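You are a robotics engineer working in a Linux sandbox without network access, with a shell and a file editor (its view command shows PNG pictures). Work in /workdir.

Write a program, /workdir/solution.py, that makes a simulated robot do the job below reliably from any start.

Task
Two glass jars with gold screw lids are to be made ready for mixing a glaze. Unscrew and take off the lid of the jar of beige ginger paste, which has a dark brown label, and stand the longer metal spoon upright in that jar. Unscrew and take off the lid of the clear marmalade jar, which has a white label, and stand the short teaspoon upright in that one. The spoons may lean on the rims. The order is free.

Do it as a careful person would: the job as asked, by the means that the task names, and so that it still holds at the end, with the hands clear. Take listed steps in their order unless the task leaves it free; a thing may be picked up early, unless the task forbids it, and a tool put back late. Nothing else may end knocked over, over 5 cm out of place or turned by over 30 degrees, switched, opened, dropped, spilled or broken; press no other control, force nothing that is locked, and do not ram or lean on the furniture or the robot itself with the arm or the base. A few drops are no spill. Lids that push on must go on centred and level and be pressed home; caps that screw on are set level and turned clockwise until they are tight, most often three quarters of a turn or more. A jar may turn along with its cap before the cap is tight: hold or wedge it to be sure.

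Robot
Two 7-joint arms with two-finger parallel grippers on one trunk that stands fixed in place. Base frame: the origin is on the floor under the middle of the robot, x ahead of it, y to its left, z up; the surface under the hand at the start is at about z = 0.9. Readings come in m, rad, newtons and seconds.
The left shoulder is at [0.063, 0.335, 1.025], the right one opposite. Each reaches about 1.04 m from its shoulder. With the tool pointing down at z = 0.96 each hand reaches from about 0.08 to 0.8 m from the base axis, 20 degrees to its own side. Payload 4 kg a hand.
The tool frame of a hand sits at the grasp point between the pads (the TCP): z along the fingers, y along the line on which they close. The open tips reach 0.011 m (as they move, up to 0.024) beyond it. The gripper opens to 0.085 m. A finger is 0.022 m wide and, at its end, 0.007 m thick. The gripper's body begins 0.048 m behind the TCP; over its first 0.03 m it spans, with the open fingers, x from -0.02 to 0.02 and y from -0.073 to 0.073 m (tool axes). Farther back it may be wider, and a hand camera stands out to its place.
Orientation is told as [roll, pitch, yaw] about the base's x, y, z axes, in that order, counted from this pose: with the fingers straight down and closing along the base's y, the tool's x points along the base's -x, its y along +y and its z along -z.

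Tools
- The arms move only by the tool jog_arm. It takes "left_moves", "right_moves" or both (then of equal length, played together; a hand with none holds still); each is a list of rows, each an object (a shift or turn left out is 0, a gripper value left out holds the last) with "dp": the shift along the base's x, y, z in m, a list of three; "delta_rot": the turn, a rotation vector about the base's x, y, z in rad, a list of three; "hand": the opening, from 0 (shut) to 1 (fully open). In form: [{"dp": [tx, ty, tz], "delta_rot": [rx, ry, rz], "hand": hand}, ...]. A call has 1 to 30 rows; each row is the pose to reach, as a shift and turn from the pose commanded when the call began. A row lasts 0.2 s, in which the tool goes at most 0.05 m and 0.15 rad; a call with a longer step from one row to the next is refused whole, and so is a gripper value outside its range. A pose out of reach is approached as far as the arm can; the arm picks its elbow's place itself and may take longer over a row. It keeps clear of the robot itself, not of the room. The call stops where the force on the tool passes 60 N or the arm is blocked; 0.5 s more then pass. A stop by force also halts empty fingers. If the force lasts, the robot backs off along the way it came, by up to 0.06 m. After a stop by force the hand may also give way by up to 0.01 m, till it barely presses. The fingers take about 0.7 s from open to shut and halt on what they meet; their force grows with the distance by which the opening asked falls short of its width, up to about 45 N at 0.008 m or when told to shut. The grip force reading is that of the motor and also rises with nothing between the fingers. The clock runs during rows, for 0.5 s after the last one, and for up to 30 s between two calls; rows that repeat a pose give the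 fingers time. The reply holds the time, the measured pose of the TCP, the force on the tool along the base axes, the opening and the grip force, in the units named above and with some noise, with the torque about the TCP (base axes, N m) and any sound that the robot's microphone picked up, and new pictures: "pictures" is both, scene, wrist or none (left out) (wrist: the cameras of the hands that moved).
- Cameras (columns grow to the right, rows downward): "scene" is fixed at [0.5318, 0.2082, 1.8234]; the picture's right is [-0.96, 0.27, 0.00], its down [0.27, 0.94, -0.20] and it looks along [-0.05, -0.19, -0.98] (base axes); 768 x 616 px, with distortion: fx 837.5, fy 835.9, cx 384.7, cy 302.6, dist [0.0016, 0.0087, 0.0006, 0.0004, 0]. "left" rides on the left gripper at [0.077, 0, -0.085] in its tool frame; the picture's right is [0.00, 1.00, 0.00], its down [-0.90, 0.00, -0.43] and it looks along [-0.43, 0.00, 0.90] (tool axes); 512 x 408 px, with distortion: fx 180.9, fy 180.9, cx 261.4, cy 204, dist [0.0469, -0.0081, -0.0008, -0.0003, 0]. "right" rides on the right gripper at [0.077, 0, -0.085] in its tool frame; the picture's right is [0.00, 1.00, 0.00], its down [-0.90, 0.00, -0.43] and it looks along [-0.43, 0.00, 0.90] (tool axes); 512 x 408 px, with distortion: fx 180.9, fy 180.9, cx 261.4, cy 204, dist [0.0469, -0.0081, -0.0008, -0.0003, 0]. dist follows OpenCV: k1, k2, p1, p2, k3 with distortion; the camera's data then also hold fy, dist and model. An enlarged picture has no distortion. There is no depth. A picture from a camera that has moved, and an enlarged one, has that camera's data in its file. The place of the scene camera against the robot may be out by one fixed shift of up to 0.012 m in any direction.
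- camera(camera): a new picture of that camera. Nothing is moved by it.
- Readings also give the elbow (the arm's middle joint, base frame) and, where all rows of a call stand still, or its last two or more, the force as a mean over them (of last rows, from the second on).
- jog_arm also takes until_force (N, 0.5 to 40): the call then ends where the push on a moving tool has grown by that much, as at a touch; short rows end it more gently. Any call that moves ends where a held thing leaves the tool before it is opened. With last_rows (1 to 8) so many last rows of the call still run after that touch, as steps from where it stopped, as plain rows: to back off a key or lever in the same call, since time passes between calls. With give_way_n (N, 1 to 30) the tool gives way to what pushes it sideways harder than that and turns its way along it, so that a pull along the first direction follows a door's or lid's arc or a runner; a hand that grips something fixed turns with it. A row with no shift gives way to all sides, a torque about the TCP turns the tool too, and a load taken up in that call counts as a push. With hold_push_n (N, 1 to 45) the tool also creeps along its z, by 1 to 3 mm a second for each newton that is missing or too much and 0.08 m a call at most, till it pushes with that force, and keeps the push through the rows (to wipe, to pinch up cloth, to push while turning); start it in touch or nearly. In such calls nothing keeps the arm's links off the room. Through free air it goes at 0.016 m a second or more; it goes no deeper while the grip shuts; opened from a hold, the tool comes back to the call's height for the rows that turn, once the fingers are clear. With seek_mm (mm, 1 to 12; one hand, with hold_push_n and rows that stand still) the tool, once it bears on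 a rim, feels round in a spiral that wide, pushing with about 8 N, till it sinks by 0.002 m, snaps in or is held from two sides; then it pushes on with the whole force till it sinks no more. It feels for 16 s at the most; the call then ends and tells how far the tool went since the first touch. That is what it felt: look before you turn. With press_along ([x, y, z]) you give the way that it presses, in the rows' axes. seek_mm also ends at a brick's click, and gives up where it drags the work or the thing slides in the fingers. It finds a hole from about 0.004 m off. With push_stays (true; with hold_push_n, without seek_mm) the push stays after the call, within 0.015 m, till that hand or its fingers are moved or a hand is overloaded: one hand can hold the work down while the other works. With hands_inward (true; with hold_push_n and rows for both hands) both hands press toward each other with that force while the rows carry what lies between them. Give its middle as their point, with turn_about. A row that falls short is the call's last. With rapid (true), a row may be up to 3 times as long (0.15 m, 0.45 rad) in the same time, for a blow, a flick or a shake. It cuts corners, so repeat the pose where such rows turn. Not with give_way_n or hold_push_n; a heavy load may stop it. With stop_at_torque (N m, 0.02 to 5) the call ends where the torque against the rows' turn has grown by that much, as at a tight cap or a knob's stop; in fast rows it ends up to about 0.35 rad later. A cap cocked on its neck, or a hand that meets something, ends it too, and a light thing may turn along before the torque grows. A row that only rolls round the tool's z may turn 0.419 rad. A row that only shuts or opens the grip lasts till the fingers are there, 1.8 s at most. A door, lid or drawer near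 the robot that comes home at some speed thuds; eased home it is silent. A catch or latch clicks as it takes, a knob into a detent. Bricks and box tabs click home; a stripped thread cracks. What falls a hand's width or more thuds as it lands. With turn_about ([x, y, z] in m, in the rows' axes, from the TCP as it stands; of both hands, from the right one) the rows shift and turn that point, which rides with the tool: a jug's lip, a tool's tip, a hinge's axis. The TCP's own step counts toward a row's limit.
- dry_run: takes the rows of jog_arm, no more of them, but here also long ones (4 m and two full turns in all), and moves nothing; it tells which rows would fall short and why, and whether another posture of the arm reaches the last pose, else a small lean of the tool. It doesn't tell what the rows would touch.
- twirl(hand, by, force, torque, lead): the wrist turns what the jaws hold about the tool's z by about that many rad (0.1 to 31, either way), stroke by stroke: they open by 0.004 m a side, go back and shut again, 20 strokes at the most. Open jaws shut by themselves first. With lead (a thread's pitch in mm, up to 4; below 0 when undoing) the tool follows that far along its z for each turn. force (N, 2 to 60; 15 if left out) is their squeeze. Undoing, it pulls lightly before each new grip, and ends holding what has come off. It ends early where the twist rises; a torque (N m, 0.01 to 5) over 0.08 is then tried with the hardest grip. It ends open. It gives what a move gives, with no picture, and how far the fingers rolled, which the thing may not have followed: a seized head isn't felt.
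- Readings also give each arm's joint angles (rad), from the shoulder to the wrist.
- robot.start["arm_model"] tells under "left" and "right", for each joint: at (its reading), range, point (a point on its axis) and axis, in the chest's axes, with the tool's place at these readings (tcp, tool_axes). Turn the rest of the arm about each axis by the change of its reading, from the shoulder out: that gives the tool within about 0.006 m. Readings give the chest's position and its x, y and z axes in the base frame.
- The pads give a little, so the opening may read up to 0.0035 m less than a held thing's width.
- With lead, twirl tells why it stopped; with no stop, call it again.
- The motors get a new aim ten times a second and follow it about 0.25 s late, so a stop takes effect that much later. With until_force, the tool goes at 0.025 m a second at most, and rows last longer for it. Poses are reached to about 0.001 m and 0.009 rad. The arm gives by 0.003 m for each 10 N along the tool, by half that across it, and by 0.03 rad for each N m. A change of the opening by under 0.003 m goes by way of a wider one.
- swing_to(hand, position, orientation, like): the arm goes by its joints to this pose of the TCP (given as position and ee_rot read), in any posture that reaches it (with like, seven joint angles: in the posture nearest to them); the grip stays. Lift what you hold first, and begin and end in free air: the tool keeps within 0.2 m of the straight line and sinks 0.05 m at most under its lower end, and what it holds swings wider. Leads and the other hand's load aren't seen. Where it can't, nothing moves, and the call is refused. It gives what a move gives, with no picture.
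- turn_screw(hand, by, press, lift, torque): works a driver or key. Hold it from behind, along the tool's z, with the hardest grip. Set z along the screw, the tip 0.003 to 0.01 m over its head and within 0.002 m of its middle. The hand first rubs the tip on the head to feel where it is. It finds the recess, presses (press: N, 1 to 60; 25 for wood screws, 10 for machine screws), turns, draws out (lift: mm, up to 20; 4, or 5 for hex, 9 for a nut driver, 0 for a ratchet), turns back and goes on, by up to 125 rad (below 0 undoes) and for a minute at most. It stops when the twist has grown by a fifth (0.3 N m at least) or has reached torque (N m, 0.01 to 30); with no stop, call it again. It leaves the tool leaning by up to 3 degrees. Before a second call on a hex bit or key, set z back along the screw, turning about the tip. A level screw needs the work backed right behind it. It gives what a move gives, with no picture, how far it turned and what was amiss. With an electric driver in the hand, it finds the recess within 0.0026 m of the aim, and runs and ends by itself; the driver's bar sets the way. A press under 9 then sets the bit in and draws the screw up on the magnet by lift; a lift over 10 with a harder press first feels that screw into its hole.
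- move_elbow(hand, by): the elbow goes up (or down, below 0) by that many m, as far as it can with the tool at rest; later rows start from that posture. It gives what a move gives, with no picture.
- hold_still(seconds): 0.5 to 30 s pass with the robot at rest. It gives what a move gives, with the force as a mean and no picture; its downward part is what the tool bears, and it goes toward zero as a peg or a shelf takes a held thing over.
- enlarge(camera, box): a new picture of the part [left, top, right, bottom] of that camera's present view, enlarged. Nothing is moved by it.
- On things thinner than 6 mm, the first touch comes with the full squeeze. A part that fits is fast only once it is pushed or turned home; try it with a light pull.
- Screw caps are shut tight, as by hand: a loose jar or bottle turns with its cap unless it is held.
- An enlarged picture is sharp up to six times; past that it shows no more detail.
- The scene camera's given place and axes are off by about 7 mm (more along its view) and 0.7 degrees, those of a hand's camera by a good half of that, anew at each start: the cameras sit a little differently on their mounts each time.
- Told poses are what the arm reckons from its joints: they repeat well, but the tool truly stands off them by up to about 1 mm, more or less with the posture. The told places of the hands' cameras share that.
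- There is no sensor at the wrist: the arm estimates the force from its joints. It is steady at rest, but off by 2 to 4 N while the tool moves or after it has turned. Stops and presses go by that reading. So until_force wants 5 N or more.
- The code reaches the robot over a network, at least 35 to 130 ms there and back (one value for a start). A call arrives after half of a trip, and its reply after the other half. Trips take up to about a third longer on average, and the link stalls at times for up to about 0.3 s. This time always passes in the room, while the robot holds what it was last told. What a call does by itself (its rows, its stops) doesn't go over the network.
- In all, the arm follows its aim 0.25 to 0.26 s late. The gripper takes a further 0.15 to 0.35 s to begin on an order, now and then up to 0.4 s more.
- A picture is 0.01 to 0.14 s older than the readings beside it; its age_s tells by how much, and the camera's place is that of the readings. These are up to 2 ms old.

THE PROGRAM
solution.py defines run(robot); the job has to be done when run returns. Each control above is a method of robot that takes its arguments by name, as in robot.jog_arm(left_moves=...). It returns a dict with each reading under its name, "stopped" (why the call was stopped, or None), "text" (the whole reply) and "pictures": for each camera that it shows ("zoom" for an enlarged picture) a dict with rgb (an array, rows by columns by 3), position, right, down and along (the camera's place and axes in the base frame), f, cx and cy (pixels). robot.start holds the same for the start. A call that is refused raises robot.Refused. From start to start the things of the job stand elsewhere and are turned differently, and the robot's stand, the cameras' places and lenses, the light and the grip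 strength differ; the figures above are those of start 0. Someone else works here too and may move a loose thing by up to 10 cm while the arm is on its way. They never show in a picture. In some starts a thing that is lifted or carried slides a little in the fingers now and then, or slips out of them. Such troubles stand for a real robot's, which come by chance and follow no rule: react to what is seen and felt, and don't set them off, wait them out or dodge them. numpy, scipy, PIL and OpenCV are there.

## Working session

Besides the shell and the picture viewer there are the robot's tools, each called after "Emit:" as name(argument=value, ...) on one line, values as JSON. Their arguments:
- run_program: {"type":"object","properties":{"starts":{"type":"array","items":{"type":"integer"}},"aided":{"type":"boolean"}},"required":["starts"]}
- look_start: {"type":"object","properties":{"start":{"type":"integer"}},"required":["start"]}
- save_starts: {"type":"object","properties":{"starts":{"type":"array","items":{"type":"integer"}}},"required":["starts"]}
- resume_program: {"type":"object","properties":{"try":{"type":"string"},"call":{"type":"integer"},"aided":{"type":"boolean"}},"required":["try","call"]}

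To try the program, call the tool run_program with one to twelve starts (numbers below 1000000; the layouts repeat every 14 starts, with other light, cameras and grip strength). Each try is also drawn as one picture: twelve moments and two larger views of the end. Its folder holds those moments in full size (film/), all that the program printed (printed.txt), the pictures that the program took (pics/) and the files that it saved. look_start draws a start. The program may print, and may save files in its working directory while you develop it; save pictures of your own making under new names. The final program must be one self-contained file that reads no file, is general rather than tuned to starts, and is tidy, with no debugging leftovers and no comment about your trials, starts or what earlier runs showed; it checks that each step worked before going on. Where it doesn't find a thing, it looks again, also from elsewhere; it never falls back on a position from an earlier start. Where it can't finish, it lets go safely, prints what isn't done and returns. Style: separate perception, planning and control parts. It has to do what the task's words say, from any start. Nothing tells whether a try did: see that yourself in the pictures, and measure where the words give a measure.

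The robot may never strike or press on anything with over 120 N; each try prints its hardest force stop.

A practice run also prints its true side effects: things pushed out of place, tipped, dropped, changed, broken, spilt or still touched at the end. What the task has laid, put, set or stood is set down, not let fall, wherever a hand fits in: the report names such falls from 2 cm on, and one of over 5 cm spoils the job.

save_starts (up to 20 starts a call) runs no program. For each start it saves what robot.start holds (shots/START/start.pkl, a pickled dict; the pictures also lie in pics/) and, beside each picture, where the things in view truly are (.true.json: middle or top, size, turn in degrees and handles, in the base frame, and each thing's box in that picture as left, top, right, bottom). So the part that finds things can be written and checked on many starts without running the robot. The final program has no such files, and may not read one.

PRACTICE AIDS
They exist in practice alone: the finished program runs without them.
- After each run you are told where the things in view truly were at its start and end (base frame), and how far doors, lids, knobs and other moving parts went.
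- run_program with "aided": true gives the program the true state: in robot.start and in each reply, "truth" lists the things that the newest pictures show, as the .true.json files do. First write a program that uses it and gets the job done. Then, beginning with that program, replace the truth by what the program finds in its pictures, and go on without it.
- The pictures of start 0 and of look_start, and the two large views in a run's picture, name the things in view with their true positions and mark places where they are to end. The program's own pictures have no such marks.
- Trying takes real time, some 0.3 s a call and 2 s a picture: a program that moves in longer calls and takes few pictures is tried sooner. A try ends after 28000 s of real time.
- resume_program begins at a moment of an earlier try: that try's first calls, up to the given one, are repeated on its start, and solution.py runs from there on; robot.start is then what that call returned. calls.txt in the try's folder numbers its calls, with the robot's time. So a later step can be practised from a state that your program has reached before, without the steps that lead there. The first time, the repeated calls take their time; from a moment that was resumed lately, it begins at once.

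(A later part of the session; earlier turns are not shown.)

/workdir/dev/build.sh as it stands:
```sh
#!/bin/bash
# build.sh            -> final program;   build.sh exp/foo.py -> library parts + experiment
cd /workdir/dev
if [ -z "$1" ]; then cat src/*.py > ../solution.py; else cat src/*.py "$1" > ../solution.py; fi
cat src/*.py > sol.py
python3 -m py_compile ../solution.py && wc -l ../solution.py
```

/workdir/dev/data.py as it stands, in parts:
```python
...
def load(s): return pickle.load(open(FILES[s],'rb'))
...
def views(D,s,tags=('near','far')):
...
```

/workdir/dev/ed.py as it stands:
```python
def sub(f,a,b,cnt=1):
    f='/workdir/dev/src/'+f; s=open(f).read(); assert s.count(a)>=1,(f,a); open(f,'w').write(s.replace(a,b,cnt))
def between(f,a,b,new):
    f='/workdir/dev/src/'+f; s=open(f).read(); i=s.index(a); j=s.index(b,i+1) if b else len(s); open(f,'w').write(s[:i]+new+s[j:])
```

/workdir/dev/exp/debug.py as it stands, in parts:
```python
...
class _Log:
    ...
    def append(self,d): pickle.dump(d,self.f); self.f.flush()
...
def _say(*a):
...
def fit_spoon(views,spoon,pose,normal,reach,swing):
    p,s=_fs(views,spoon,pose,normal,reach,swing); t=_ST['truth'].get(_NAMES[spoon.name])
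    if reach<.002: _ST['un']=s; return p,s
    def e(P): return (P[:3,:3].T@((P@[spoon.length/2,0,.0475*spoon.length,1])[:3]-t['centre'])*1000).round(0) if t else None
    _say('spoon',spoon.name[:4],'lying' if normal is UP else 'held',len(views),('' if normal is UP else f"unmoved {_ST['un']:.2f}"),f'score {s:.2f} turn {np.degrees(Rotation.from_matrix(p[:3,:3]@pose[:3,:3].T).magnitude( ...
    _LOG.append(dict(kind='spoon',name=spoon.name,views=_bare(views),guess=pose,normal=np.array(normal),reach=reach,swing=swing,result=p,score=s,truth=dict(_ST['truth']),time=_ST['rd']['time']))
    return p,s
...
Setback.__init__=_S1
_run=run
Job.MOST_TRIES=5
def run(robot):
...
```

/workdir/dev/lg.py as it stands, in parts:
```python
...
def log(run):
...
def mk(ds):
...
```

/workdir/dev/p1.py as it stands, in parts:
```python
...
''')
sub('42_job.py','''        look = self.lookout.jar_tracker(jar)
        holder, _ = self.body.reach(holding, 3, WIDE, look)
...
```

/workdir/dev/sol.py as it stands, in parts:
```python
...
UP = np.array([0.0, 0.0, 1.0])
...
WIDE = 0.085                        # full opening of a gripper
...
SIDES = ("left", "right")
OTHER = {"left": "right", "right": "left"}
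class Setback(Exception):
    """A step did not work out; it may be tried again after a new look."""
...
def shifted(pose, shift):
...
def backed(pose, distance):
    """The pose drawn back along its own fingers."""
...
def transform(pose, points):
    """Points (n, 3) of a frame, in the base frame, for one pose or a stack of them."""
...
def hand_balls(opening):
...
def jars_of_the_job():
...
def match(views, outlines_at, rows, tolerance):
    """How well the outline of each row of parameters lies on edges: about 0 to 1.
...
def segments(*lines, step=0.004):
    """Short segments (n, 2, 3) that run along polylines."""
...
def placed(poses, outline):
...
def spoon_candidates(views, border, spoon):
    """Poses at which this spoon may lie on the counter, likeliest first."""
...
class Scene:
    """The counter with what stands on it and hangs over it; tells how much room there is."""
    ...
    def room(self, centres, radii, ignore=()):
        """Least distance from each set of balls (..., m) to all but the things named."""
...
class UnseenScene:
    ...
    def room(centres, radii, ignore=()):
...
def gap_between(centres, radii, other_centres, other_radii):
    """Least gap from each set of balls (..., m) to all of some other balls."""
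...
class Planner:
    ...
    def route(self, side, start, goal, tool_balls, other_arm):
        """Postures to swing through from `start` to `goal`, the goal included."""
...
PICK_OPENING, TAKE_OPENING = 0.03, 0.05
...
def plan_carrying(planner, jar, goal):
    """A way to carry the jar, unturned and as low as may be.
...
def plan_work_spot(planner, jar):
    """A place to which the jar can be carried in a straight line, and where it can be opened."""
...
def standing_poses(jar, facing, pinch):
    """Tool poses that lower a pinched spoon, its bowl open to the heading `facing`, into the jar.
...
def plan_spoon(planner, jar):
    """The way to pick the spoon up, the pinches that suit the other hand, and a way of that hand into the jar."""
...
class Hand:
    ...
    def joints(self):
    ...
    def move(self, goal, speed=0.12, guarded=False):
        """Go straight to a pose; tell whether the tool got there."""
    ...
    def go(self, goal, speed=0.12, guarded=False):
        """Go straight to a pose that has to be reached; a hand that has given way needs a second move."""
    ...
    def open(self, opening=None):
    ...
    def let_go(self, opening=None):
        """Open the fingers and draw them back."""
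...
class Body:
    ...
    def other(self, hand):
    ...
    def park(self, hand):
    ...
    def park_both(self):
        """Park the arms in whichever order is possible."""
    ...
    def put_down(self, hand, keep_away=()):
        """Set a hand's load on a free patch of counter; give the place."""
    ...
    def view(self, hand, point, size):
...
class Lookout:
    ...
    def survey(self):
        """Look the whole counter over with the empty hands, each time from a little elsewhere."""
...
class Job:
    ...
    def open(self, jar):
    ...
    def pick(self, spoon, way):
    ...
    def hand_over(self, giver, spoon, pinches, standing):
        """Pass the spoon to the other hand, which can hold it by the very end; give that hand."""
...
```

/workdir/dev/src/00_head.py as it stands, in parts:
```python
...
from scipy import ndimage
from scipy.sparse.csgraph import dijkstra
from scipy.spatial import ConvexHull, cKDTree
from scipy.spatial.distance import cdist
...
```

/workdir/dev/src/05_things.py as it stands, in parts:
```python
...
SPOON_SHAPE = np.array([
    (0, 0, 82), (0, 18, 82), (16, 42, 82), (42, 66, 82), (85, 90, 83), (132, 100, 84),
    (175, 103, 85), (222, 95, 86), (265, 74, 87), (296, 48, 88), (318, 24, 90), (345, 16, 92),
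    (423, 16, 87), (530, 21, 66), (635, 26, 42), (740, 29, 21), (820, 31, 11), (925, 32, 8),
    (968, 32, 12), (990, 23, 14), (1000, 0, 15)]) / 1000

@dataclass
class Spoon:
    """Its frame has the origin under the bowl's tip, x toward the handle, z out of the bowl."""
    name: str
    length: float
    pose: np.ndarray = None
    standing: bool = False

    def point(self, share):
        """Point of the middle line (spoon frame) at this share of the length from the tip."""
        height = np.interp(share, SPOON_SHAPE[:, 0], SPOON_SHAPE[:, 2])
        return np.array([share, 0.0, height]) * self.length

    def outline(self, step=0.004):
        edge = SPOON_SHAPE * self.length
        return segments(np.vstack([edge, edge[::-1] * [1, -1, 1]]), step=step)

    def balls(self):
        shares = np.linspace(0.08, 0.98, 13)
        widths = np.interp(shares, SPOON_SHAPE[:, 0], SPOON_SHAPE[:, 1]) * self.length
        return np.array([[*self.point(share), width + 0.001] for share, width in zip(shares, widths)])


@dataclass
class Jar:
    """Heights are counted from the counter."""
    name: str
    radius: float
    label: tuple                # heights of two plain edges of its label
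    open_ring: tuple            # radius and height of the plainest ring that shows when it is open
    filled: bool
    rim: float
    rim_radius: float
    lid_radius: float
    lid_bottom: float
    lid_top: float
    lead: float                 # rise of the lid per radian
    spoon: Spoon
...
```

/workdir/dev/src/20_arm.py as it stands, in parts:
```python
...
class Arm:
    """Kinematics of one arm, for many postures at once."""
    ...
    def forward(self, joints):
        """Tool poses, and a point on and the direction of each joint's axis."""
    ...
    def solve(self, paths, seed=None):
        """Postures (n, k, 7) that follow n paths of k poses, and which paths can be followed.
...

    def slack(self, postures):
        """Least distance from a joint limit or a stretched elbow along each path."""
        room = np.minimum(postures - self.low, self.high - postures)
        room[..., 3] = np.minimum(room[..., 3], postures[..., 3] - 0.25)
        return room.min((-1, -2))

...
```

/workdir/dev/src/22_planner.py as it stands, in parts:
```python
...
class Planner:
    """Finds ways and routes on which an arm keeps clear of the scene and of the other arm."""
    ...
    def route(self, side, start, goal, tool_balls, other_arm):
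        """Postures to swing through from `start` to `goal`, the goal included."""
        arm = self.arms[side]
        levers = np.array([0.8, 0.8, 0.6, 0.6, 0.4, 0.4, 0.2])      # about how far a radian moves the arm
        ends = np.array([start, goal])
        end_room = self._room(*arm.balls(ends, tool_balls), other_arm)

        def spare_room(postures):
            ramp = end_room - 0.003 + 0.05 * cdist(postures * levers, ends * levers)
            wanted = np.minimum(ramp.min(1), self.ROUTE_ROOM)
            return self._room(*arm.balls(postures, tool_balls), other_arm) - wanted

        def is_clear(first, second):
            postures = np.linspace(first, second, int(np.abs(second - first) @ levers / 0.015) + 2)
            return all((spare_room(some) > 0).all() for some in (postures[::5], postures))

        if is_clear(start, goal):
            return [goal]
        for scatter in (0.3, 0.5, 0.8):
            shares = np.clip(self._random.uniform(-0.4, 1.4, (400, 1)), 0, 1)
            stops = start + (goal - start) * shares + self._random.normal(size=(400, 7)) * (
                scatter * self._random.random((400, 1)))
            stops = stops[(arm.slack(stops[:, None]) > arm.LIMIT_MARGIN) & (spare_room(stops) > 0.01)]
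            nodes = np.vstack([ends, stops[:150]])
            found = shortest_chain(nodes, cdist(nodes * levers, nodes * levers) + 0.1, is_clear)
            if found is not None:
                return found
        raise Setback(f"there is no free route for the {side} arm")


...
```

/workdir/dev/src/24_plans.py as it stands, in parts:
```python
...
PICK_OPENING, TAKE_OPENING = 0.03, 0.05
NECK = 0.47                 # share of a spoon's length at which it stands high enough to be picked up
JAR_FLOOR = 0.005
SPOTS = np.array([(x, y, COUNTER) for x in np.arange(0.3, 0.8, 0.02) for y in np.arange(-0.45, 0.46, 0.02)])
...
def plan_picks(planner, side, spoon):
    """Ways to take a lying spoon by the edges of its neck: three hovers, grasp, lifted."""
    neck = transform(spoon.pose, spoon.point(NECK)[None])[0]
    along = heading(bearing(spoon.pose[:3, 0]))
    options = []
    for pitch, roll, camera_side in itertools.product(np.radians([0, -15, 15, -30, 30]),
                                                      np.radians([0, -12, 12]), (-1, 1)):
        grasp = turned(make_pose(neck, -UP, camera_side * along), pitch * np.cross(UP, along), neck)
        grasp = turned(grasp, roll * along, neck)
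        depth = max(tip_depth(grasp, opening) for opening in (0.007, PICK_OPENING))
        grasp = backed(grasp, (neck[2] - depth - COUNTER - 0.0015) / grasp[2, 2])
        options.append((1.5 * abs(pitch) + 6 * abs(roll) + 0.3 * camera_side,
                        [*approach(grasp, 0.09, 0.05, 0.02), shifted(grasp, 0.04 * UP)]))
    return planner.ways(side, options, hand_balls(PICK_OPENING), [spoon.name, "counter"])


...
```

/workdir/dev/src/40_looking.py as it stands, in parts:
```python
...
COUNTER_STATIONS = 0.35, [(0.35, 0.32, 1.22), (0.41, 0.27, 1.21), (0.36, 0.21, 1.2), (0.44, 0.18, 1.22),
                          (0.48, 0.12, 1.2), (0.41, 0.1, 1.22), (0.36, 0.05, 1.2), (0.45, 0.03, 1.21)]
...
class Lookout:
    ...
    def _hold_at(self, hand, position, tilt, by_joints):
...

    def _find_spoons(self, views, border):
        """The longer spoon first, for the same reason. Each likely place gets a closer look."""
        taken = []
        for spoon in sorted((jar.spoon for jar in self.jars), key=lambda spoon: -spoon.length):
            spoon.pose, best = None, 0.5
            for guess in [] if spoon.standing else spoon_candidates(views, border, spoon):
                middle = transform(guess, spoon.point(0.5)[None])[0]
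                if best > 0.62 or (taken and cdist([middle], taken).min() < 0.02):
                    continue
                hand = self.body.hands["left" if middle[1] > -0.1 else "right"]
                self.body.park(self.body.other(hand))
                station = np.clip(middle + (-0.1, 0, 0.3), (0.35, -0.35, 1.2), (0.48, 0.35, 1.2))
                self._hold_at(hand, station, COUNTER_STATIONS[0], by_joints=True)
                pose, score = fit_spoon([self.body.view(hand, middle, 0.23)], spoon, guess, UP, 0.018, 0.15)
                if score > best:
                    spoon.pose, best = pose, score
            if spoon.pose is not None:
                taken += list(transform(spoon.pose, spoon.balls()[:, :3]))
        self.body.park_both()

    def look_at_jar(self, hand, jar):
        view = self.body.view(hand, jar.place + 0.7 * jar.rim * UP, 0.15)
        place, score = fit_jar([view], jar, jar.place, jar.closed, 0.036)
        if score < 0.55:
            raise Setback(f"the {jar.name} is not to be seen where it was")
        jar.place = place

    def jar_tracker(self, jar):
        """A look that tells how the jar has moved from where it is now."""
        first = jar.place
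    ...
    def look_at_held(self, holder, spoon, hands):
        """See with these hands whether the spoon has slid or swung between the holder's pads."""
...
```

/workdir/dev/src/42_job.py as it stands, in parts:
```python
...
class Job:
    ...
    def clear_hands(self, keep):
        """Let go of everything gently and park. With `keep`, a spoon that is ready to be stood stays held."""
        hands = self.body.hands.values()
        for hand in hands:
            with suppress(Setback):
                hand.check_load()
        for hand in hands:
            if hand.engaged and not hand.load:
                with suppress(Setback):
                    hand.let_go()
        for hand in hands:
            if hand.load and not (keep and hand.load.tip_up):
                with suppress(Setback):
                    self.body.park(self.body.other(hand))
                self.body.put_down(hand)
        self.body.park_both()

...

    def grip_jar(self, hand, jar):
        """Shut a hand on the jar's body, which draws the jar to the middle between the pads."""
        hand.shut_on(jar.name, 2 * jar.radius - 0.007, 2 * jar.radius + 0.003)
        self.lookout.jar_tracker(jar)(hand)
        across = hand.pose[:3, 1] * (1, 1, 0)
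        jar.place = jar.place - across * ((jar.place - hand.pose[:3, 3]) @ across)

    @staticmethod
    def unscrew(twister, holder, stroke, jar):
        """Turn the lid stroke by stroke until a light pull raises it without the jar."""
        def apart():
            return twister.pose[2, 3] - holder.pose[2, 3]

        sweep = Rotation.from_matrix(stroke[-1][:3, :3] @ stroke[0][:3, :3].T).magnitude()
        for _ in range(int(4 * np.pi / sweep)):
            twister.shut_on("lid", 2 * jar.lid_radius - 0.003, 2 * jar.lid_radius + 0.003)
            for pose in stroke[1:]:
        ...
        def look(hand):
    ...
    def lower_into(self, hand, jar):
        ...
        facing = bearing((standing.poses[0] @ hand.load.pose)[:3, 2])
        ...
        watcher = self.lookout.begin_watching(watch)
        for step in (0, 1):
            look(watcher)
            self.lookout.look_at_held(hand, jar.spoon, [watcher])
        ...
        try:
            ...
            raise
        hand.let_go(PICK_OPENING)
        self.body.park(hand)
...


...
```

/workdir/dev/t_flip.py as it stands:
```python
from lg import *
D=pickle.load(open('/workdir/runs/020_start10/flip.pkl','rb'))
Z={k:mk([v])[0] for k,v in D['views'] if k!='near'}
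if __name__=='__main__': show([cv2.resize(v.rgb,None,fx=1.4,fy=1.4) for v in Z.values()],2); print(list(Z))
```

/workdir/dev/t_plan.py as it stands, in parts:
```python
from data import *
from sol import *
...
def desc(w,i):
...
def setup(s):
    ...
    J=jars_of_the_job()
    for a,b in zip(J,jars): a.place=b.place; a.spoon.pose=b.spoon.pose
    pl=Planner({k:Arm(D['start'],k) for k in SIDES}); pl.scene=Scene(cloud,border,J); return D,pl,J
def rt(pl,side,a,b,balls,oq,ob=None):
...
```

View /workdir/dev/v.png

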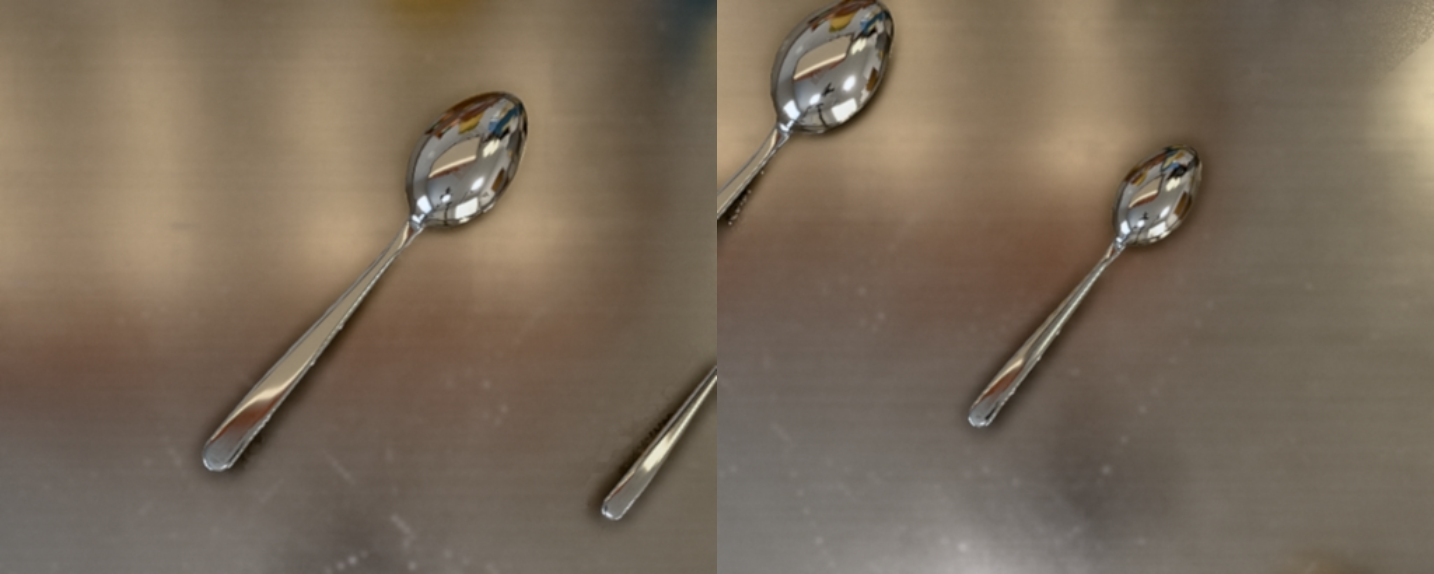

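```bash
cd /workdir/dev && cat > p2.py <<'EOF'
from ed import *
between('05_things.py','@dataclass\nclass Spoon:','@dataclass\nclass Jar:','''@dataclass
class Spoon:
    """As it lies, its frame has the origin on the counter under the bowl's tip, x toward the handle and z up."""
    name: str
    length: float
    pose: np.ndarray = None
    bowl_down: bool = False
    standing: bool = False

    @property
    def edge(self):
        """Points along one of its edges, from the bowl's tip on."""
        along, half_width, height = SPOON_SHAPE.T
        if self.bowl_down:
            height = 0.084 + 0.04 * along - height
        return np.column_stack([along, half_width, height]) * self.length

    @property
    def neck(self):
        """Point of the middle line that stands high enough to be gripped and leaves the handle's end free."""
        return self.point(0.56 if self.bowl_down else 0.47)

    def point(self, share):
        """Point of the middle line at this share of the length from the tip."""
        along, _, height = self.edge.T
        return np.array([share * self.length, 0.0, np.interp(share * self.length, along, height)])

    def outline(self, step=0.004):
        return segments(np.vstack([self.edge, self.edge[::-1] * [1, -1, 1]]), step=step)

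    def balls(self):
        shares = np.linspace(0.08, 0.98, 13)
        widths = np.interp(shares * self.length, *self.edge.T[:2])
        return np.array([[*self.point(share), width + 0.001] for share, width in zip(shares, widths)])


''')
sub('24_plans.py','''NECK = 0.47                 # share of a spoon's length at which it stands high enough to be picked up
''','')
sub('24_plans.py','spoon.point(NECK)','spoon.neck',2)
EOF
python3 p2.py; ./build.sh exp/debug.py; cat > t_flip2.py <<'EOF'
from t_flip import *
def test(tag,V,Z,border,truth):
    line=tag
    for n,L in (('spoon',.189),('teaspoon',.14)):
        tr=truth[n]; line+=' |'
        C=spoon_candidates(V,border,Spoon(n,L))
        i=[i for i,P in enumerate(C) if np.linalg.norm((P@[L/2,0,0,1])[:2]-tr['centre'][:2])<.04]
        if not i or n not in Z: line+=' none'; continue
        P=C[i[0]]; line+=f' #{i[0]}'
        for fl in (False,True):
            sp=Spoon(n,L,bowl_down=fl); Q,s=fit_spoon([Z[n]],sp,P,UP,.018,.15)
            d=np.linalg.norm((Q@[L/2,0,0,1])[:2]-tr['centre'][:2])*1000
            s2=fit_spoon(V,sp,Q,UP,.004,.03)[1]; s3=match(V,lambda r,_:placed(Q[None],sp.outline()),[0],.002)[0]
            line+=f' {"v" if fl else "^"} {s:.2f} e{d:.0f} wide {s2:.2f} {s3:.2f}'
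    print(line,flush=True)
V=mk([v for k,v in D['views'] if k=='near']); test('flip',V,Z,D['border'],D['truth'])
print(Spoon('a',.189,bowl_down=True).edge[:,2]*1000)
for s in FILES:
    D=load(s); cloud,border,_=pickle.load(open(f'found{s}.pkl','rb'))
    test(str(s),views(D,s,('near',)),{n:z[0] for n in('spoon','teaspoon') if (z:=views(D,s,(n,)))},border,D['truth'])
EOF
time python3 t_flip2.py
```

```text
1842 ../solution.py
flip | #0 ^ 0.80 e7 wide 0.40 0.38 v 0.89 e1 wide 0.56 0.52 | #0 ^ 0.80 e2 wide 0.46 0.41 v 0.85 e1 wide 0.52 0.49
[ 0.378  0.378  0.499  0.696  0.832  0.998  1.134  1.3    1.436  1.482  1.27   1.096  2.631  7.409 12.739 17.501 19.996 21.357 20.926 20.714 20.601]
1 | #0 ^ 0.72 e2 wide 0.45 0.39 v 0.62 e4 wide 0.26 0.24 | #0 ^ 0.81 e2 wide 0.45 0.41 v 0.70 e9 wide 0.33 0.27
10 | #0 ^ 0.78 e2 wide 0.51 0.48 v 0.60 e5 wide 0.45 0.41 | #2 ^ 0.79 e2 wide 0.41 0.36 v 0.52 e1 wide 0.28 0.26
11 | #0 ^ 0.80 e4 wide 0.53 0.44 v 0.69 e1 wide 0.47 0.44 | #0 ^ 0.81 e2 wide 0.51 0.49 v 0.77 e4 wide 0.43 0.35
12 | #0 ^ 0.72 e3 wide 0.41 0.35 v 0.64 e5 wide 0.24 0.23 | #0 ^ 0.74 e1 wide 0.42 0.41 v 0.57 e3 wide 0.38 0.36
13 | #0 ^ 0.75 e4 wide 0.40 0.38 v 0.69 e3 wide 0.31 0.28 | #0 ^ 0.90 e4 wide 0.41 0.40 v 0.83 e6 wide 0.36 0.35
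14 | #0 ^ 0.83 e5 wide 0.51 0.45 v 0.66 e6 wide 0.28 0.23 | #1 ^ 0.80 e3 wide 0.41 0.37 v 0.70 e5 wide 0.30 0.25
16 | #0 ^ 0.82 e1 wide 0.42 0.40 v 0.70 e5 wide 0.35 0.29 | #0 ^ 0.79 e3 wide 0.50 0.48 v 0.55 e5 wide 0.39 0.35
17 | #0 ^ 0.84 e2 wide 0.46 0.42 v 0.65 e2 wide 0.43 0.40 | #1 ^ 0.80 e1 wide 0.37 0.36 v 0.59 e7 wide 0.35 0.31
18 | #0 ^ 0.82 e2 wide 0.47 0.47 v 0.73 e2 wide 0.40 0.37 | #0 ^ 0.71 e5 wide 0.46 0.41 v 0.57 e6 wide 0.37 0.31
5 | #0 ^ 0.78 e2 wide 0.41 0.39 v 0.67 e6 wide 0.38 0.26 | #0 ^ 0.76 e2 wide 0.43 0.41 v 0.73 e4 wide 0.43 0.41
6 | #0 ^ 0.86 e1 wide 0.60 0.59 v 0.80 e2 wide 0.50 0.45 | #1 ^ 0.87 e2 wide 0.50 0.45 v 0.68 e14 wide 0.35 0.28
7 | #0 ^ 0.75 e4 wide 0.40 0.39 v 0.47 e5 wide 0.38 0.30 | #2 ^ 0.64 e4 wide 0.32 0.32 v 0.56 e4 wide 0.27 0.24
8 | #0 ^ 0.81 e2 wide 0.44 0.42 v 0.73 e3 wide 0.37 0.35 | #2 ^ 0.79 e3 wide 0.39 0.36 v 0.63 e3 wide 0.31 0.30
9 | #0 ^ 0.71 e3 wide 0.38 0.36 v 0.58 e3 wide 0.26 0.21 | #0 ^ 0.77 e3 wide 0.47 0.45 v 0.67 e2 wide 0.40 0.37
real	3m8.741s
user	3m7.321s
sys	0m5.460s
```

```bash
cd /workdir/dev && cat > p3.py <<'EOF'
from ed import *
between('40_looking.py','    def _find_spoons(self','    def look_at_jar(','''    def _find_spoons(self, views, border):
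        """The longer spoon comes first, since a part of it looks much like the shorter one."""
        taken = []
        for spoon in sorted((jar.spoon for jar in self.jars), key=lambda spoon: -spoon.length):
            spoon.pose, best = None, 0.48
            for guess in [] if spoon.standing else spoon_candidates(views, border, spoon):
                middle = transform(guess, spoon.point(0.5)[None])[0]
                if best > 0.62 or (taken and cdist([middle], taken).min() < 0.02):
                    continue
                pair = self._close_views(middle, guess[:3, 1])
                for bowl_down in (False, True):
                    pose, score = fit_spoon(pair, replace(spoon, bowl_down=bowl_down), guess, UP, 0.018, 0.15)
                    if score > best:
                        spoon.pose, spoon.bowl_down, best = pose, bowl_down, score
            if spoon.pose is not None:
                taken += list(transform(spoon.pose, spoon.balls()[:, :3]))
        self.body.park_both()

    def _close_views(self, point, across):
        """Two enlarged views of a point on the counter, from places that lie apart along `across`."""
        hand, views = self.body.hands["left" if point[1] > 0 else "right"], []
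        self.body.park(self.body.other(hand))
        for step in (-0.065, 0.065):
            station = (0.415, np.clip(point[1], -0.28, 0.28), 1.2) + step * across
            self._hold_at(hand, station, COUNTER_STATIONS[0], by_joints=not views)
            views.append(self.body.view(hand, point, 0.23))
        return views

''')
sub('40_looking.py','if score < 0.55:','if score < 0.5:')
sub('42_job.py','''        self.lookout.jar_tracker(jar)(hand)
''','')
sub('42_job.py','''    def grip_jar(self, hand, jar):''','''    @staticmethod
    def grip_jar(hand, jar):''')
between('42_job.py','        for step in (0, 1):\n            look(watcher)','        hand.let_go(PICK_OPENING)','''        for step in range(3):
            look(watcher)
            self.lookout.look_at_held(hand, jar.spoon, [watcher])
            hover, mouth, down, _ = poses = standing_poses(jar, facing, np.linalg.inv(hand.load.pose))
            if step < 2:
                hand.go(poses[step], guarded=True)
        # Once it is past the rim the spoon stays in the jar: drawn out again, it would drip.
        hand.engaged = True
        if not hand.move(down, guarded=True) and hand.pose[2, 3] > mouth[2, 3] - 0.02:
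            hand.go(hover, speed=0.05)
            hand.engaged = False
            raise Setback(f"the {jar.spoon.name} met the rim of the {jar.name}")
        if hand.pose[2, 3] > down[2, 3] + 0.005:
            hand.move(down, guarded=True)
''')
sub('42_job.py','''            if hand.engaged and not hand.load:
                with suppress(Setback):
                    hand.let_go()
''','''            if not hand.load:
                with suppress(Setback):
                    hand.let_go() if hand.engaged else hand.open()
''')
sub('22_planner.py','''        for scatter in (0.3, 0.5, 0.8):
            shares = np.clip(self._random.uniform(-0.4, 1.4, (400, 1)), 0, 1)
            stops = start + (goal - start) * shares + self._random.normal(size=(400, 7)) * (
                scatter * self._random.random((400, 1)))
            stops = stops[(arm.slack(stops[:, None]) > arm.LIMIT_MARGIN) & (spare_room(stops) > 0.01)]
            nodes = np.vstack([ends, stops[:150]])
''','''        exits = np.vstack([arm.exits(start), arm.exits(goal)])
        for scatter in (0.3, 0.5, 0.8, 0.5):
            shares = np.clip(self._random.uniform(-0.4, 1.4, (400, 1)), 0, 1)
            stops = start + (goal - start) * shares + self._random.normal(size=(400, 7)) * (
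                scatter * self._random.random((400, 1)))
            stops = stops[(arm.slack(stops[:, None]) > arm.LIMIT_MARGIN) & (spare_room(stops) > 0.01)]
            nodes = np.vstack([ends, exits, stops[:150]])
''')
sub('20_arm.py','''    def slack(self, postures):''','''    def exits(self, joints):
        """Postures near one in which the tool is drawn back along its fingers, raised, or both."""
        tool = self.forward(joints[None])[0][0]
        poses = [shifted(backed(tool, back), rise * UP) for back in (0, 0.05, 0.12) for rise in (0, 0.05, 0.12)]
        postures, able = self.solve(np.array(poses[1:])[:, None], joints)
        return postures[able, 0]

    def slack(self, postures):''')
EOF
python3 p3.py; ./build.sh exp/debug.py; cat > t_route.py <<'EOF'
from lg import *
import t_plan
t_plan.DBG=0
L=[e for e in log('018_start2') if e['kind'] in('start','scene')]; start=L[0]['start']
for e in L[1:3]:
    J=jars_of_the_job()
    for j,p,s in zip(J,e['places'],e['spoons']): j.place=p; j.spoon.pose=s
    pl=Planner({k:Arm(start,k) for k in SIDES}); pl.scene=Scene(e['cloud'].astype(float),e['border'],J)
    J[0].closed=False; J[0].spoon.standing=True; J[0].spoon.pose=None
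    c=plan_carrying(pl,J[1],plan_work_spot(pl,J[1])); P=pl.parked
    ex=Arm.exits
    for use in (0,1):
        Arm.exits=ex if use else (lambda s,j:np.zeros((0,7)))
        print(use,t_plan.desc(c,0),[t_plan.rt(pl,c.side,P[c.side],c.postures[0],hand_balls(WIDE),P[OTHER[c.side]]) for _ in range(8)],flush=True)
EOF
time python3 t_route.py
```

```text
1857 ../solution.py
0 r[dir -112 tilt 32 cam^ c1.5] ['3', '3', '3', '3(3s)', 'X', '2', '2(3s)', '2']
1 r[dir -112 tilt 32 cam^ c1.5] ['2(3s)', 'X', 'X', '2(3s)', 'X', 'X', '2', '2(3s)']
0 r[dir -112 tilt 32 cam^ c1.4] ['2', '2', '2', '2', 'X', '2', '2', '2']
1 r[dir -112 tilt 32 cam^ c1.4] ['2', '2', '3', '2', '2', '2', '2', '2']
real	1m16.095s
user	1m15.305s
sys	0m1.064s
```

```bash
cd /workdir/dev && cat > t_route2.py <<'EOF'
from lg import *
L=[e for e in log('018_start2') if e['kind'] in('start','scene')]; start=L[0]['start']; e=L[1]
J=jars_of_the_job()
for j,p,s in zip(J,e['places'],e['spoons']): j.place=p; j.spoon.pose=s
pl=Planner({k:Arm(start,k) for k in SIDES}); pl.scene=Scene(e['cloud'].astype(float),e['border'],J)
J[0].closed=False; J[0].spoon.standing=True; J[0].spoon.pose=None
c=plan_carrying(pl,J[1],plan_work_spot(pl,J[1])); P=pl.parked; arm=pl.arms[c.side]; W=hand_balls(WIDE)
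oa=pl.arms[OTHER[c.side]].balls(P[OTHER[c.side]][None],W); a,b=P[c.side],c.postures[0]; print(a,b,pl.scene.cupboard)
for Q in (np.linspace(a,b,15),np.vstack([b,arm.exits(b)])):
    cc,r=arm.balls(Q,W); print('scene',(pl.scene.room(cc,r)*1000).round(),'\nother',(gap_between(cc,r,*oa)*1000).round(),'\ntrunk',(gap_between(cc,r,pl._trunk[:,:3],pl._trunk[:,3])*1000).round())
    print('ball',pl.scene.room(cc[:,:,None],r[:,None]).argmin(1))
print(cc[0][pl.scene.room(cc[:,:,None],r[:,None]).argmin(1)[0]])
EOF
python3 t_route2.py
```

```text
[-0.102 -0.271  0.008  1.516 -0.036  1.549  0.105] [-0.018  0.767 -0.011  0.826 -0.52   1.352  1.253] [0.663 1.396]
scene [148. 133. 119. 114. 102.  95.  87.  72.  58.  58.  40.  21.  -5. -12.  11.] 
other [488. 492. 498. 504. 512. 520. 528. 529. 532. 536. 541. 546. 543. 539. 537.] 
trunk [42. 43. 43. 43. 43. 44. 44. 44. 45. 45. 45. 46. 46. 46. 46.]
ball [ 1  1  1  1  1  1  1 30 30 30 18 40 40 40 40]
scene [ 11. -39. -30. -46. -30.] 
other [537. 536. 549. 549. 565.] 
trunk [46. 46. 46. 46. 46.]
ball [40 40 40 39 39]
[ 0.667 -0.311  1.336]
```

```bash
cd /workdir/dev && cat > p4.py <<'EOF'
from ed import *
between('20_arm.py','    def exits(self','    def slack(self','')
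between('22_planner.py','        exits = np.vstack','            found = shortest_chain','''        for scatter in (0.25, 0.5, 0.15, 0.8, 0.3, 0.5):
            shares = np.clip(self._random.uniform(-0.4, 1.4, (400, 1)), 0, 1)
            stops = start + (goal - start) * shares + self._random.normal(size=(400, 7)) * (
                scatter * self._random.random((400, 1)))
            stops = stops[(arm.slack(stops[:, None]) > arm.LIMIT_MARGIN) & (spare_room(stops) > 0.004)]
            nodes = np.vstack([ends, stops[:150]])
''')
EOF
python3 p4.py; ./build.sh exp/debug.py; python3 - <<'EOF'
s=open('t_route.py').read()
s=s[:s.index("    ex=Arm.exits")]+"    print([t_plan.rt(pl,c.side,P[c.side],c.postures[0],hand_balls(WIDE),P[OTHER[c.side]]) for _ in range(16)],flush=True)\n"
open('t_route.py','w').write(s)
EOF
time python3 t_route.py
```

```text
1849 ../solution.py
['3(4s)', '3(4s)', 'X', '2', '2', '2', '3', '2', '2', 'X', '2(10s)', 'X', '3(3s)', 'X', '2', 'X']
['3', '3', '2', '2', '2(2s)', '2', '2', '2(3s)', '3', '2', '2', '2', '2', '2', '3', '3']
real	1m29.335s
user	1m28.849s
sys	0m0.836s
```

```bash
cd /workdir/dev && cp src/22_planner.py /tmp/22_prm.py && cat > p5.py <<'EOF'
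from ed import *
between('22_planner.py','        def is_clear(first, second):',None,'''        def is_clear(first, second):
            postures = np.linspace(first, second, int(np.abs(second - first) @ levers / 0.015) + 2)
            return all((spare_room(some) > 0).all() for some in (postures[::5], postures))

        def scattered(centres, scatter):
            """Free postures round some centres."""
            stops = centres[self._random.integers(len(centres), size=300)] + self._random.normal(
                size=(300, 7)) * scatter * self._random.random((300, 1))
            return stops[(arm.slack(stops[:, None]) > arm.LIMIT_MARGIN) & (spare_room(stops) > 0.002)]

        if is_clear(start, goal):
            return [goal]
        ways_out = ends
        for scatter in (0.3, 0.5, 0.8, 0.5, 0.3):
            for stop in scattered(ways_out, 0.25)[:60]:
                if is_clear(stop, ways_out[cdist([stop * levers], ways_out * levers).argmin()]):
                    ways_out = np.vstack([ways_out, stop])
            nodes = np.vstack([ways_out, scattered(np.linspace(start, goal, 9), scatter)[:100]])
            found = shortest_chain(nodes, cdist(nodes * levers, nodes * levers) + 0.1, is_clear)
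            if found is not None:
                return found
        raise Setback(f"there is no free route for the {side} arm")


def shortest_chain(nodes, lengths, is_clear):
    """The nodes after the first on the shortest chain of clear legs to the second; None if none is found."""
    clear = set()
    for _ in range(700):
        distances, following = dijkstra(lengths, indices=1, return_predecessors=True)
        if np.isinf(distances[0]):
            break
        chain = [0]
        while chain[-1] != 1:
            chain.append(following[chain[-1]])
        for leg in set(zip(chain, chain[1:])) - clear:
            if not is_clear(*nodes[list(leg)]):
                lengths[leg] = lengths[leg[::-1]] = np.inf
                break
            clear.add(leg)
        else:
            return nodes[chain[1:]]
    return None
''')
EOF
python3 p5.py; ./build.sh exp/debug.py; time python3 t_route.py
```

```text
1855 ../solution.py
['3(3s)', '2(3s)', '3(2s)', '2(6s)', 'X', 'X', '3(5s)', 'X', 'X', 'X', '2', '3(4s)', '3(2s)', '3(2s)', 'X', '2']
['2(4s)', '3(2s)', '2', '2', '2', '2', '2', '3(4s)', '3', '3', '2', '3', '3(13s)', '3', '2', '2']
real	2m57.761s
user	2m57.195s
sys	0m0.892s
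```

```bash
cd /workdir/dev && cat >> t_route2.py <<'EOF'
sc=sol.shortest_chain
def dbg(nodes,lengths,is_clear):
    g=sum(is_clear(nodes[1],n) for n in nodes[2:]); s=sum(is_clear(nodes[0],n) for n in nodes[2:]); both=sum(is_clear(nodes[1],n) and is_clear(nodes[0],n) for n in nodes[2:])
    r=sc(nodes,lengths,is_clear); print(len(nodes),'goal sees',g,'start sees',s,both,'cut',np.isinf(lengths).sum()//2,r is not None)
    if r is not None: print(r, arm.forward(r)[0][:,:3,3])
    return r
sol.shortest_chain=dbg
for k in range(3):
    try: pl.route(c.side,a,b,W,oa)
    except Setback: print('X')
EOF
python3 t_route2.py 2>&1 | tail -32
```

```text
[-0.102 -0.271  0.008  1.516 -0.036  1.549  0.105] [-0.018  0.767 -0.011  0.826 -0.52   1.352  1.253] [0.663 1.396]
Traceback (most recent call last):
  File "/workdir/dev/t_route2.py", line 9, in <module>
    for Q in (np.linspace(a,b,15),np.vstack([b,arm.exits(b)])):
                                               ^^^^^^^^^
AttributeError: 'Arm' object has no attribute 'exits'
```

```bash
cd /workdir/dev && sed -i 's/np.vstack(\[b,arm.exits(b)\])/b[None]/' t_route2.py && python3 t_route2.py 2>&1 | tail -32
```

```text
[-0.102 -0.271  0.008  1.516 -0.036  1.549  0.105] [-0.018  0.767 -0.011  0.826 -0.52   1.352  1.253] [0.663 1.396]
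scene [148. 133. 119. 114. 102.  95.  87.  72.  58.  58.  40.  21.  -5. -12.  11.] 
other [488. 492. 498. 504. 512. 520. 528. 529. 532. 536. 541. 546. 543. 539. 537.] 
trunk [42. 43. 43. 43. 43. 44. 44. 44. 45. 45. 45. 46. 46. 46. 46.]
ball [ 1  1  1  1  1  1  1 30 30 30 18 40 40 40 40]
scene [11.] 
other [537.] 
trunk [46.]
ball [40]
[ 0.667 -0.311  1.336]
158 goal sees 5 start sees 151 0 cut 539 True
[[-0.066  0.219 -0.117  1.339 -0.254  1.599  0.847]
 [-0.053  0.707 -0.338  1.012 -0.468  1.461  1.259]
 [-0.018  0.767 -0.011  0.826 -0.52   1.352  1.253]] [[ 0.455 -0.235  1.143]
 [ 0.594 -0.08   1.071]
 [ 0.729 -0.185  1.058]]
157 goal sees 4 start sees 151 1 cut 513 True
[[-0.188  0.753 -0.506  1.145 -0.967  1.326  0.989]
 [-0.018  0.767 -0.011  0.826 -0.52   1.352  1.253]] [[ 0.601 -0.004  1.168]
 [ 0.729 -0.185  1.058]]
158 goal sees 4 start sees 149 0 cut 443 True
[[ 0.045  0.541 -0.225  1.349 -0.615  1.594  0.612]
 [ 0.     0.755 -0.08   0.869 -0.577  1.29   1.302]
 [-0.018  0.767 -0.011  0.826 -0.52   1.352  1.253]] [[ 0.433 -0.059  1.076]
 [ 0.723 -0.129  1.072]
 [ 0.729 -0.185  1.058]]
```

```bash
cd /workdir/dev && cat > p6.py <<'EOF'
from ed import *
between('22_planner.py','        def scattered(centres',None,'''        if is_clear(start, goal):
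            return [goal]
        # Chains of clear legs grow from both ends until some of them can be joined.
        chains, routes = ([[start]], [[goal]]), []
        for attempt in range(2000):
            own = min(chains, key=len)
            centre = (start + (goal - start) * self._random.random() if attempt % 2
                      else own[self._random.integers(len(own))][-1])
            stop = centre + self._random.normal(size=7) * 0.7 * self._random.random() ** 2
            if arm.slack(stop[None, None])[0] < arm.LIMIT_MARGIN:
                continue
            near = [min(some, key=lambda chain: np.abs(chain[-1] - stop) @ levers) for some in chains]
            if is_clear(near[own is chains[1]][-1], stop):
                own.append(near[own is chains[1]] + [stop])
                if is_clear(near[own is chains[0]][-1], stop):
                    routes.append(straightened(near[0] + [stop] + near[1][::-1], is_clear))
            if routes and (len(routes) > 7 or attempt > 200):
                return min(routes, key=lambda route: (np.abs(np.diff(route, axis=0)) @ levers + 0.1).sum())[1:]
        raise Setback(f"there is no free route for the {side} arm")


def straightened(route, is_clear):
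    """The route without the stops that can be left out."""
    if len(route) < 3:
        return route
    onward = next((index for index in range(len(route) - 1, 1, -1) if is_clear(route[0], route[index])), 1)
    return route[:1] + straightened(route[onward:], is_clear)
''')
EOF
cp src/22_planner.py /tmp/22_prm2.py; python3 p6.py; ./build.sh exp/debug.py; time python3 t_route.py
```

```text
1844 ../solution.py
['2', '2', '2', '3', '4', '2', '3', '2', '4', '3', '3', '3', '2', '2', '2', '3']
['2', '3', '2', '3', '3', '2', '2', '2', '2', '3', '2', '2', '3', '2', '2', '3']
real	0m26.621s
user	0m26.270s
sys	0m0.736s
```

```bash
cd /workdir/dev && cat > p7.py <<'EOF'
from ed import *
between('22_planner.py','        # Chains of clear legs','        raise Setback(f"there is no free route','''        # Chains of clear legs grow from both ends until some of them can be joined.
        trees, routes = ([[start]], [[goal]]), []
        for attempt in range(2000):
            growing = int(len(trees[1]) < len(trees[0]))
            centre = (start + (goal - start) * self._random.random() if attempt % 2
                      else trees[growing][self._random.integers(len(trees[growing]))][-1])
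            stop = centre + self._random.normal(size=7) * 0.7 * self._random.random() ** 2
            nearest = [min(chains, key=lambda chain: np.abs(chain[-1] - stop) @ levers) for chains in trees]
            if arm.slack(stop[None]) > arm.LIMIT_MARGIN and is_clear(nearest[growing][-1], stop):
                trees[growing].append(nearest[growing] + [stop])
                if is_clear(nearest[1 - growing][-1], stop):
                    routes.append(straightened(nearest[0] + [stop] + nearest[1][::-1], is_clear))
            if routes and (len(routes) > 7 or attempt > 200):
                return min(routes, key=lambda route: (np.abs(np.diff(route, axis=0)) @ levers + 0.1).sum())[1:]
''')
sub('00_head.py','from scipy.sparse.csgraph import dijkstra\n','')
EOF
python3 p7.py; ./build.sh exp/debug.py; sed -i 's/    for a,b in zip(J,jars): a.place=b.place; a.spoon.pose=b.spoon.pose/&; a.spoon.bowl_down="FLIP" in os.environ/; s/^from data import \*/from data import *\nimport os/' t_plan.py; (python3 t_plan.py > p1.log 2>&1 &) ; FLIP=1 python3 t_plan.py > p2.log 2>&1; sleep 5; grep -c . p1.log p2.log; grep -E "X|!!!|Error" p1.log p2.log | cut -c1-250; grep pick p2.log | cut -c1-200 | head -8; grep -oE "\([0-9]+s\)" p1.log p2.log | sort | uniq -c
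```

```text
1841 ../solution.py
p1.log:74
p2.log:74
p1.log:   X right [ 1.2  1.   0.   1.3  1.3  1.5 -2.3] [-0.1 -0.3  0.   1.5 -0.   1.5  0.1] 
p1.log:  ging tw l[dir 120 tilt 15 cam^ c2.1] s60 ho r[dir 150 tilt 76 cam^ c1.5] r21X3 lid[0.68 0.17] 8s
p2.log:   X right [ 1.2  1.   0.   1.3  1.3  1.5 -2.3] [-0.1 -0.3  0.   1.5 -0.   1.5  0.1] 
p2.log:  ging tw l[dir 120 tilt 15 cam^ c2.1] s60 ho r[dir 150 tilt 76 cam^ c1.5] r21X2 lid[0.68 0.17] 7s
       pick l[dir -180 tilt 0 cam^ c0.5] r1 np 2 offer [0.64 0.05 1.02] l[dir 90 tilt 70 camv c1.9] r[dir -137 tilt 28 cam^ c0.8] r211 in r[dir -165 tilt 20 cam^ c0.5] w l[dir 75 tilt 65 cam^ c1.9] r2
       pick l[dir -180 tilt 0 cam^ c0.8] r1 np 2 offer [0.63 0.12 1.02] l[dir 120 tilt 40 camv c2.0] r[dir -130 tilt 74 cam^ c0.8] r111 in r[dir -120 tilt 65 cam^ c0.8] w l[dir 135 tilt 65 cam^ c1.7] 
       pick r[dir -180 tilt 0 cam^ c0.6] r2 np 2 offer [ 0.57 -0.06  1.08] r[dir -120 tilt 40 camv c2.1] l[dir 102 tilt 58 cam^ c0.9] r111 in l[dir 120 tilt 35 cam^ c0.5] w r[dir -120 tilt 50 cam^ c2.
       pick l[dir -180 tilt 0 cam^ c0.6] r2 np 2 offer [0.65 0.22 1.08] l[dir 150 tilt 40 camv c1.7] r[dir -100 tilt 74 cam^ c0.7] r111 in r[dir -135 tilt 65 cam^ c0.8] w l[dir 120 tilt 65 cam^ c1.7] 
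       pick l[dir -180 tilt 0 cam^ c0.5] r1 np 2 offer [0.48 0.03 1.02] l[dir 90 tilt 70 camv c2.0] r[dir -154 tilt 40 cam^ c0.9] r211 in r[dir -165 tilt 35 cam^ c0.7] w l[dir 90 tilt 65 cam^ c1.9] r2
       pick l[dir -180 tilt 0 cam^ c0.3] r1 np 2 offer [0.55 0.3  1.02] l[dir 120 tilt 40 camv c1.7] r[dir -117 tilt 66 cam^ c0.8] r211 in r[dir -135 tilt 50 cam^ c0.6] w l[dir 105 tilt 65 cam^ c1.7] 
       pick r[dir -180 tilt 0 cam^ c0.3] r1 np 2 offer [ 0.43 -0.12  1.02] r[dir -120 tilt 40 camv c2.2] l[dir 102 tilt 58 cam^ c1.1] r111 in l[dir 150 tilt 35 cam^ c0.5] w r[dir -90 tilt 50 cam^ c2.2
       pick l[dir -180 tilt 0 cam^ c0.8] r1 np 2 offer [0.43 0.24 1.08] l[dir 150 tilt 40 cam^ c1.9] r[dir -87 tilt 66 cam^ c0.8] r111 in r[dir -150 tilt 50 cam^ c0.8] w l[dir 105 tilt 65 cam^ c1.8] r
      1 p1.log:(3s)
      1 p2.log:(4s)
```

```bash
cd /workdir
python3 - <<'EOF'
s=open('/workdir/dev/exp/debug.py').read()
s=s.replace("_run=run\n","""import os,re
_K=int(re.search(r'start(\\d+)',os.getcwd()).group(1))
def _flip(job):
    job.lookout.survey()
    for jar in job.jars:
        sp=jar.spoon
        picking,pinches,standing=plan_spoon(job.planner,replace(job.jars[0],spoon=sp))
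        h=job.hand_over(job.pick(sp,picking),sp,pinches,standing)
        F=np.diag([1.,-1,-1,1]); F[2,3]=.1*sp.length
        h.load.pose=h.load.pose@F; h.load.tip_up=.3
        jar.lid_place=job.body.put_down(h); job.body.park_both()
    for jar in job.jars: jar.lid_place=None
    _say('FLIPPED')
_do=Job.do
def _do2(self):
    if _K in FLIPS: _flip(self)
    return _do(self)
Job.do=_do2
FLIPS=(10,)
_run=run
""")
s=s.replace("_say('spoon',spoon.name[:4],'lying'","_say('spoon',spoon.name[:4]+'^v'[spoon.bowl_down],'lying'")
s=s.replace("Job.MOST_TRIES=5","Job.MOST_TRIES=4")
open('/workdir/dev/exp/debug.py','w').write(s)
EOF
dev/build.sh exp/debug.py
```

```text
1860 ../solution.py
```

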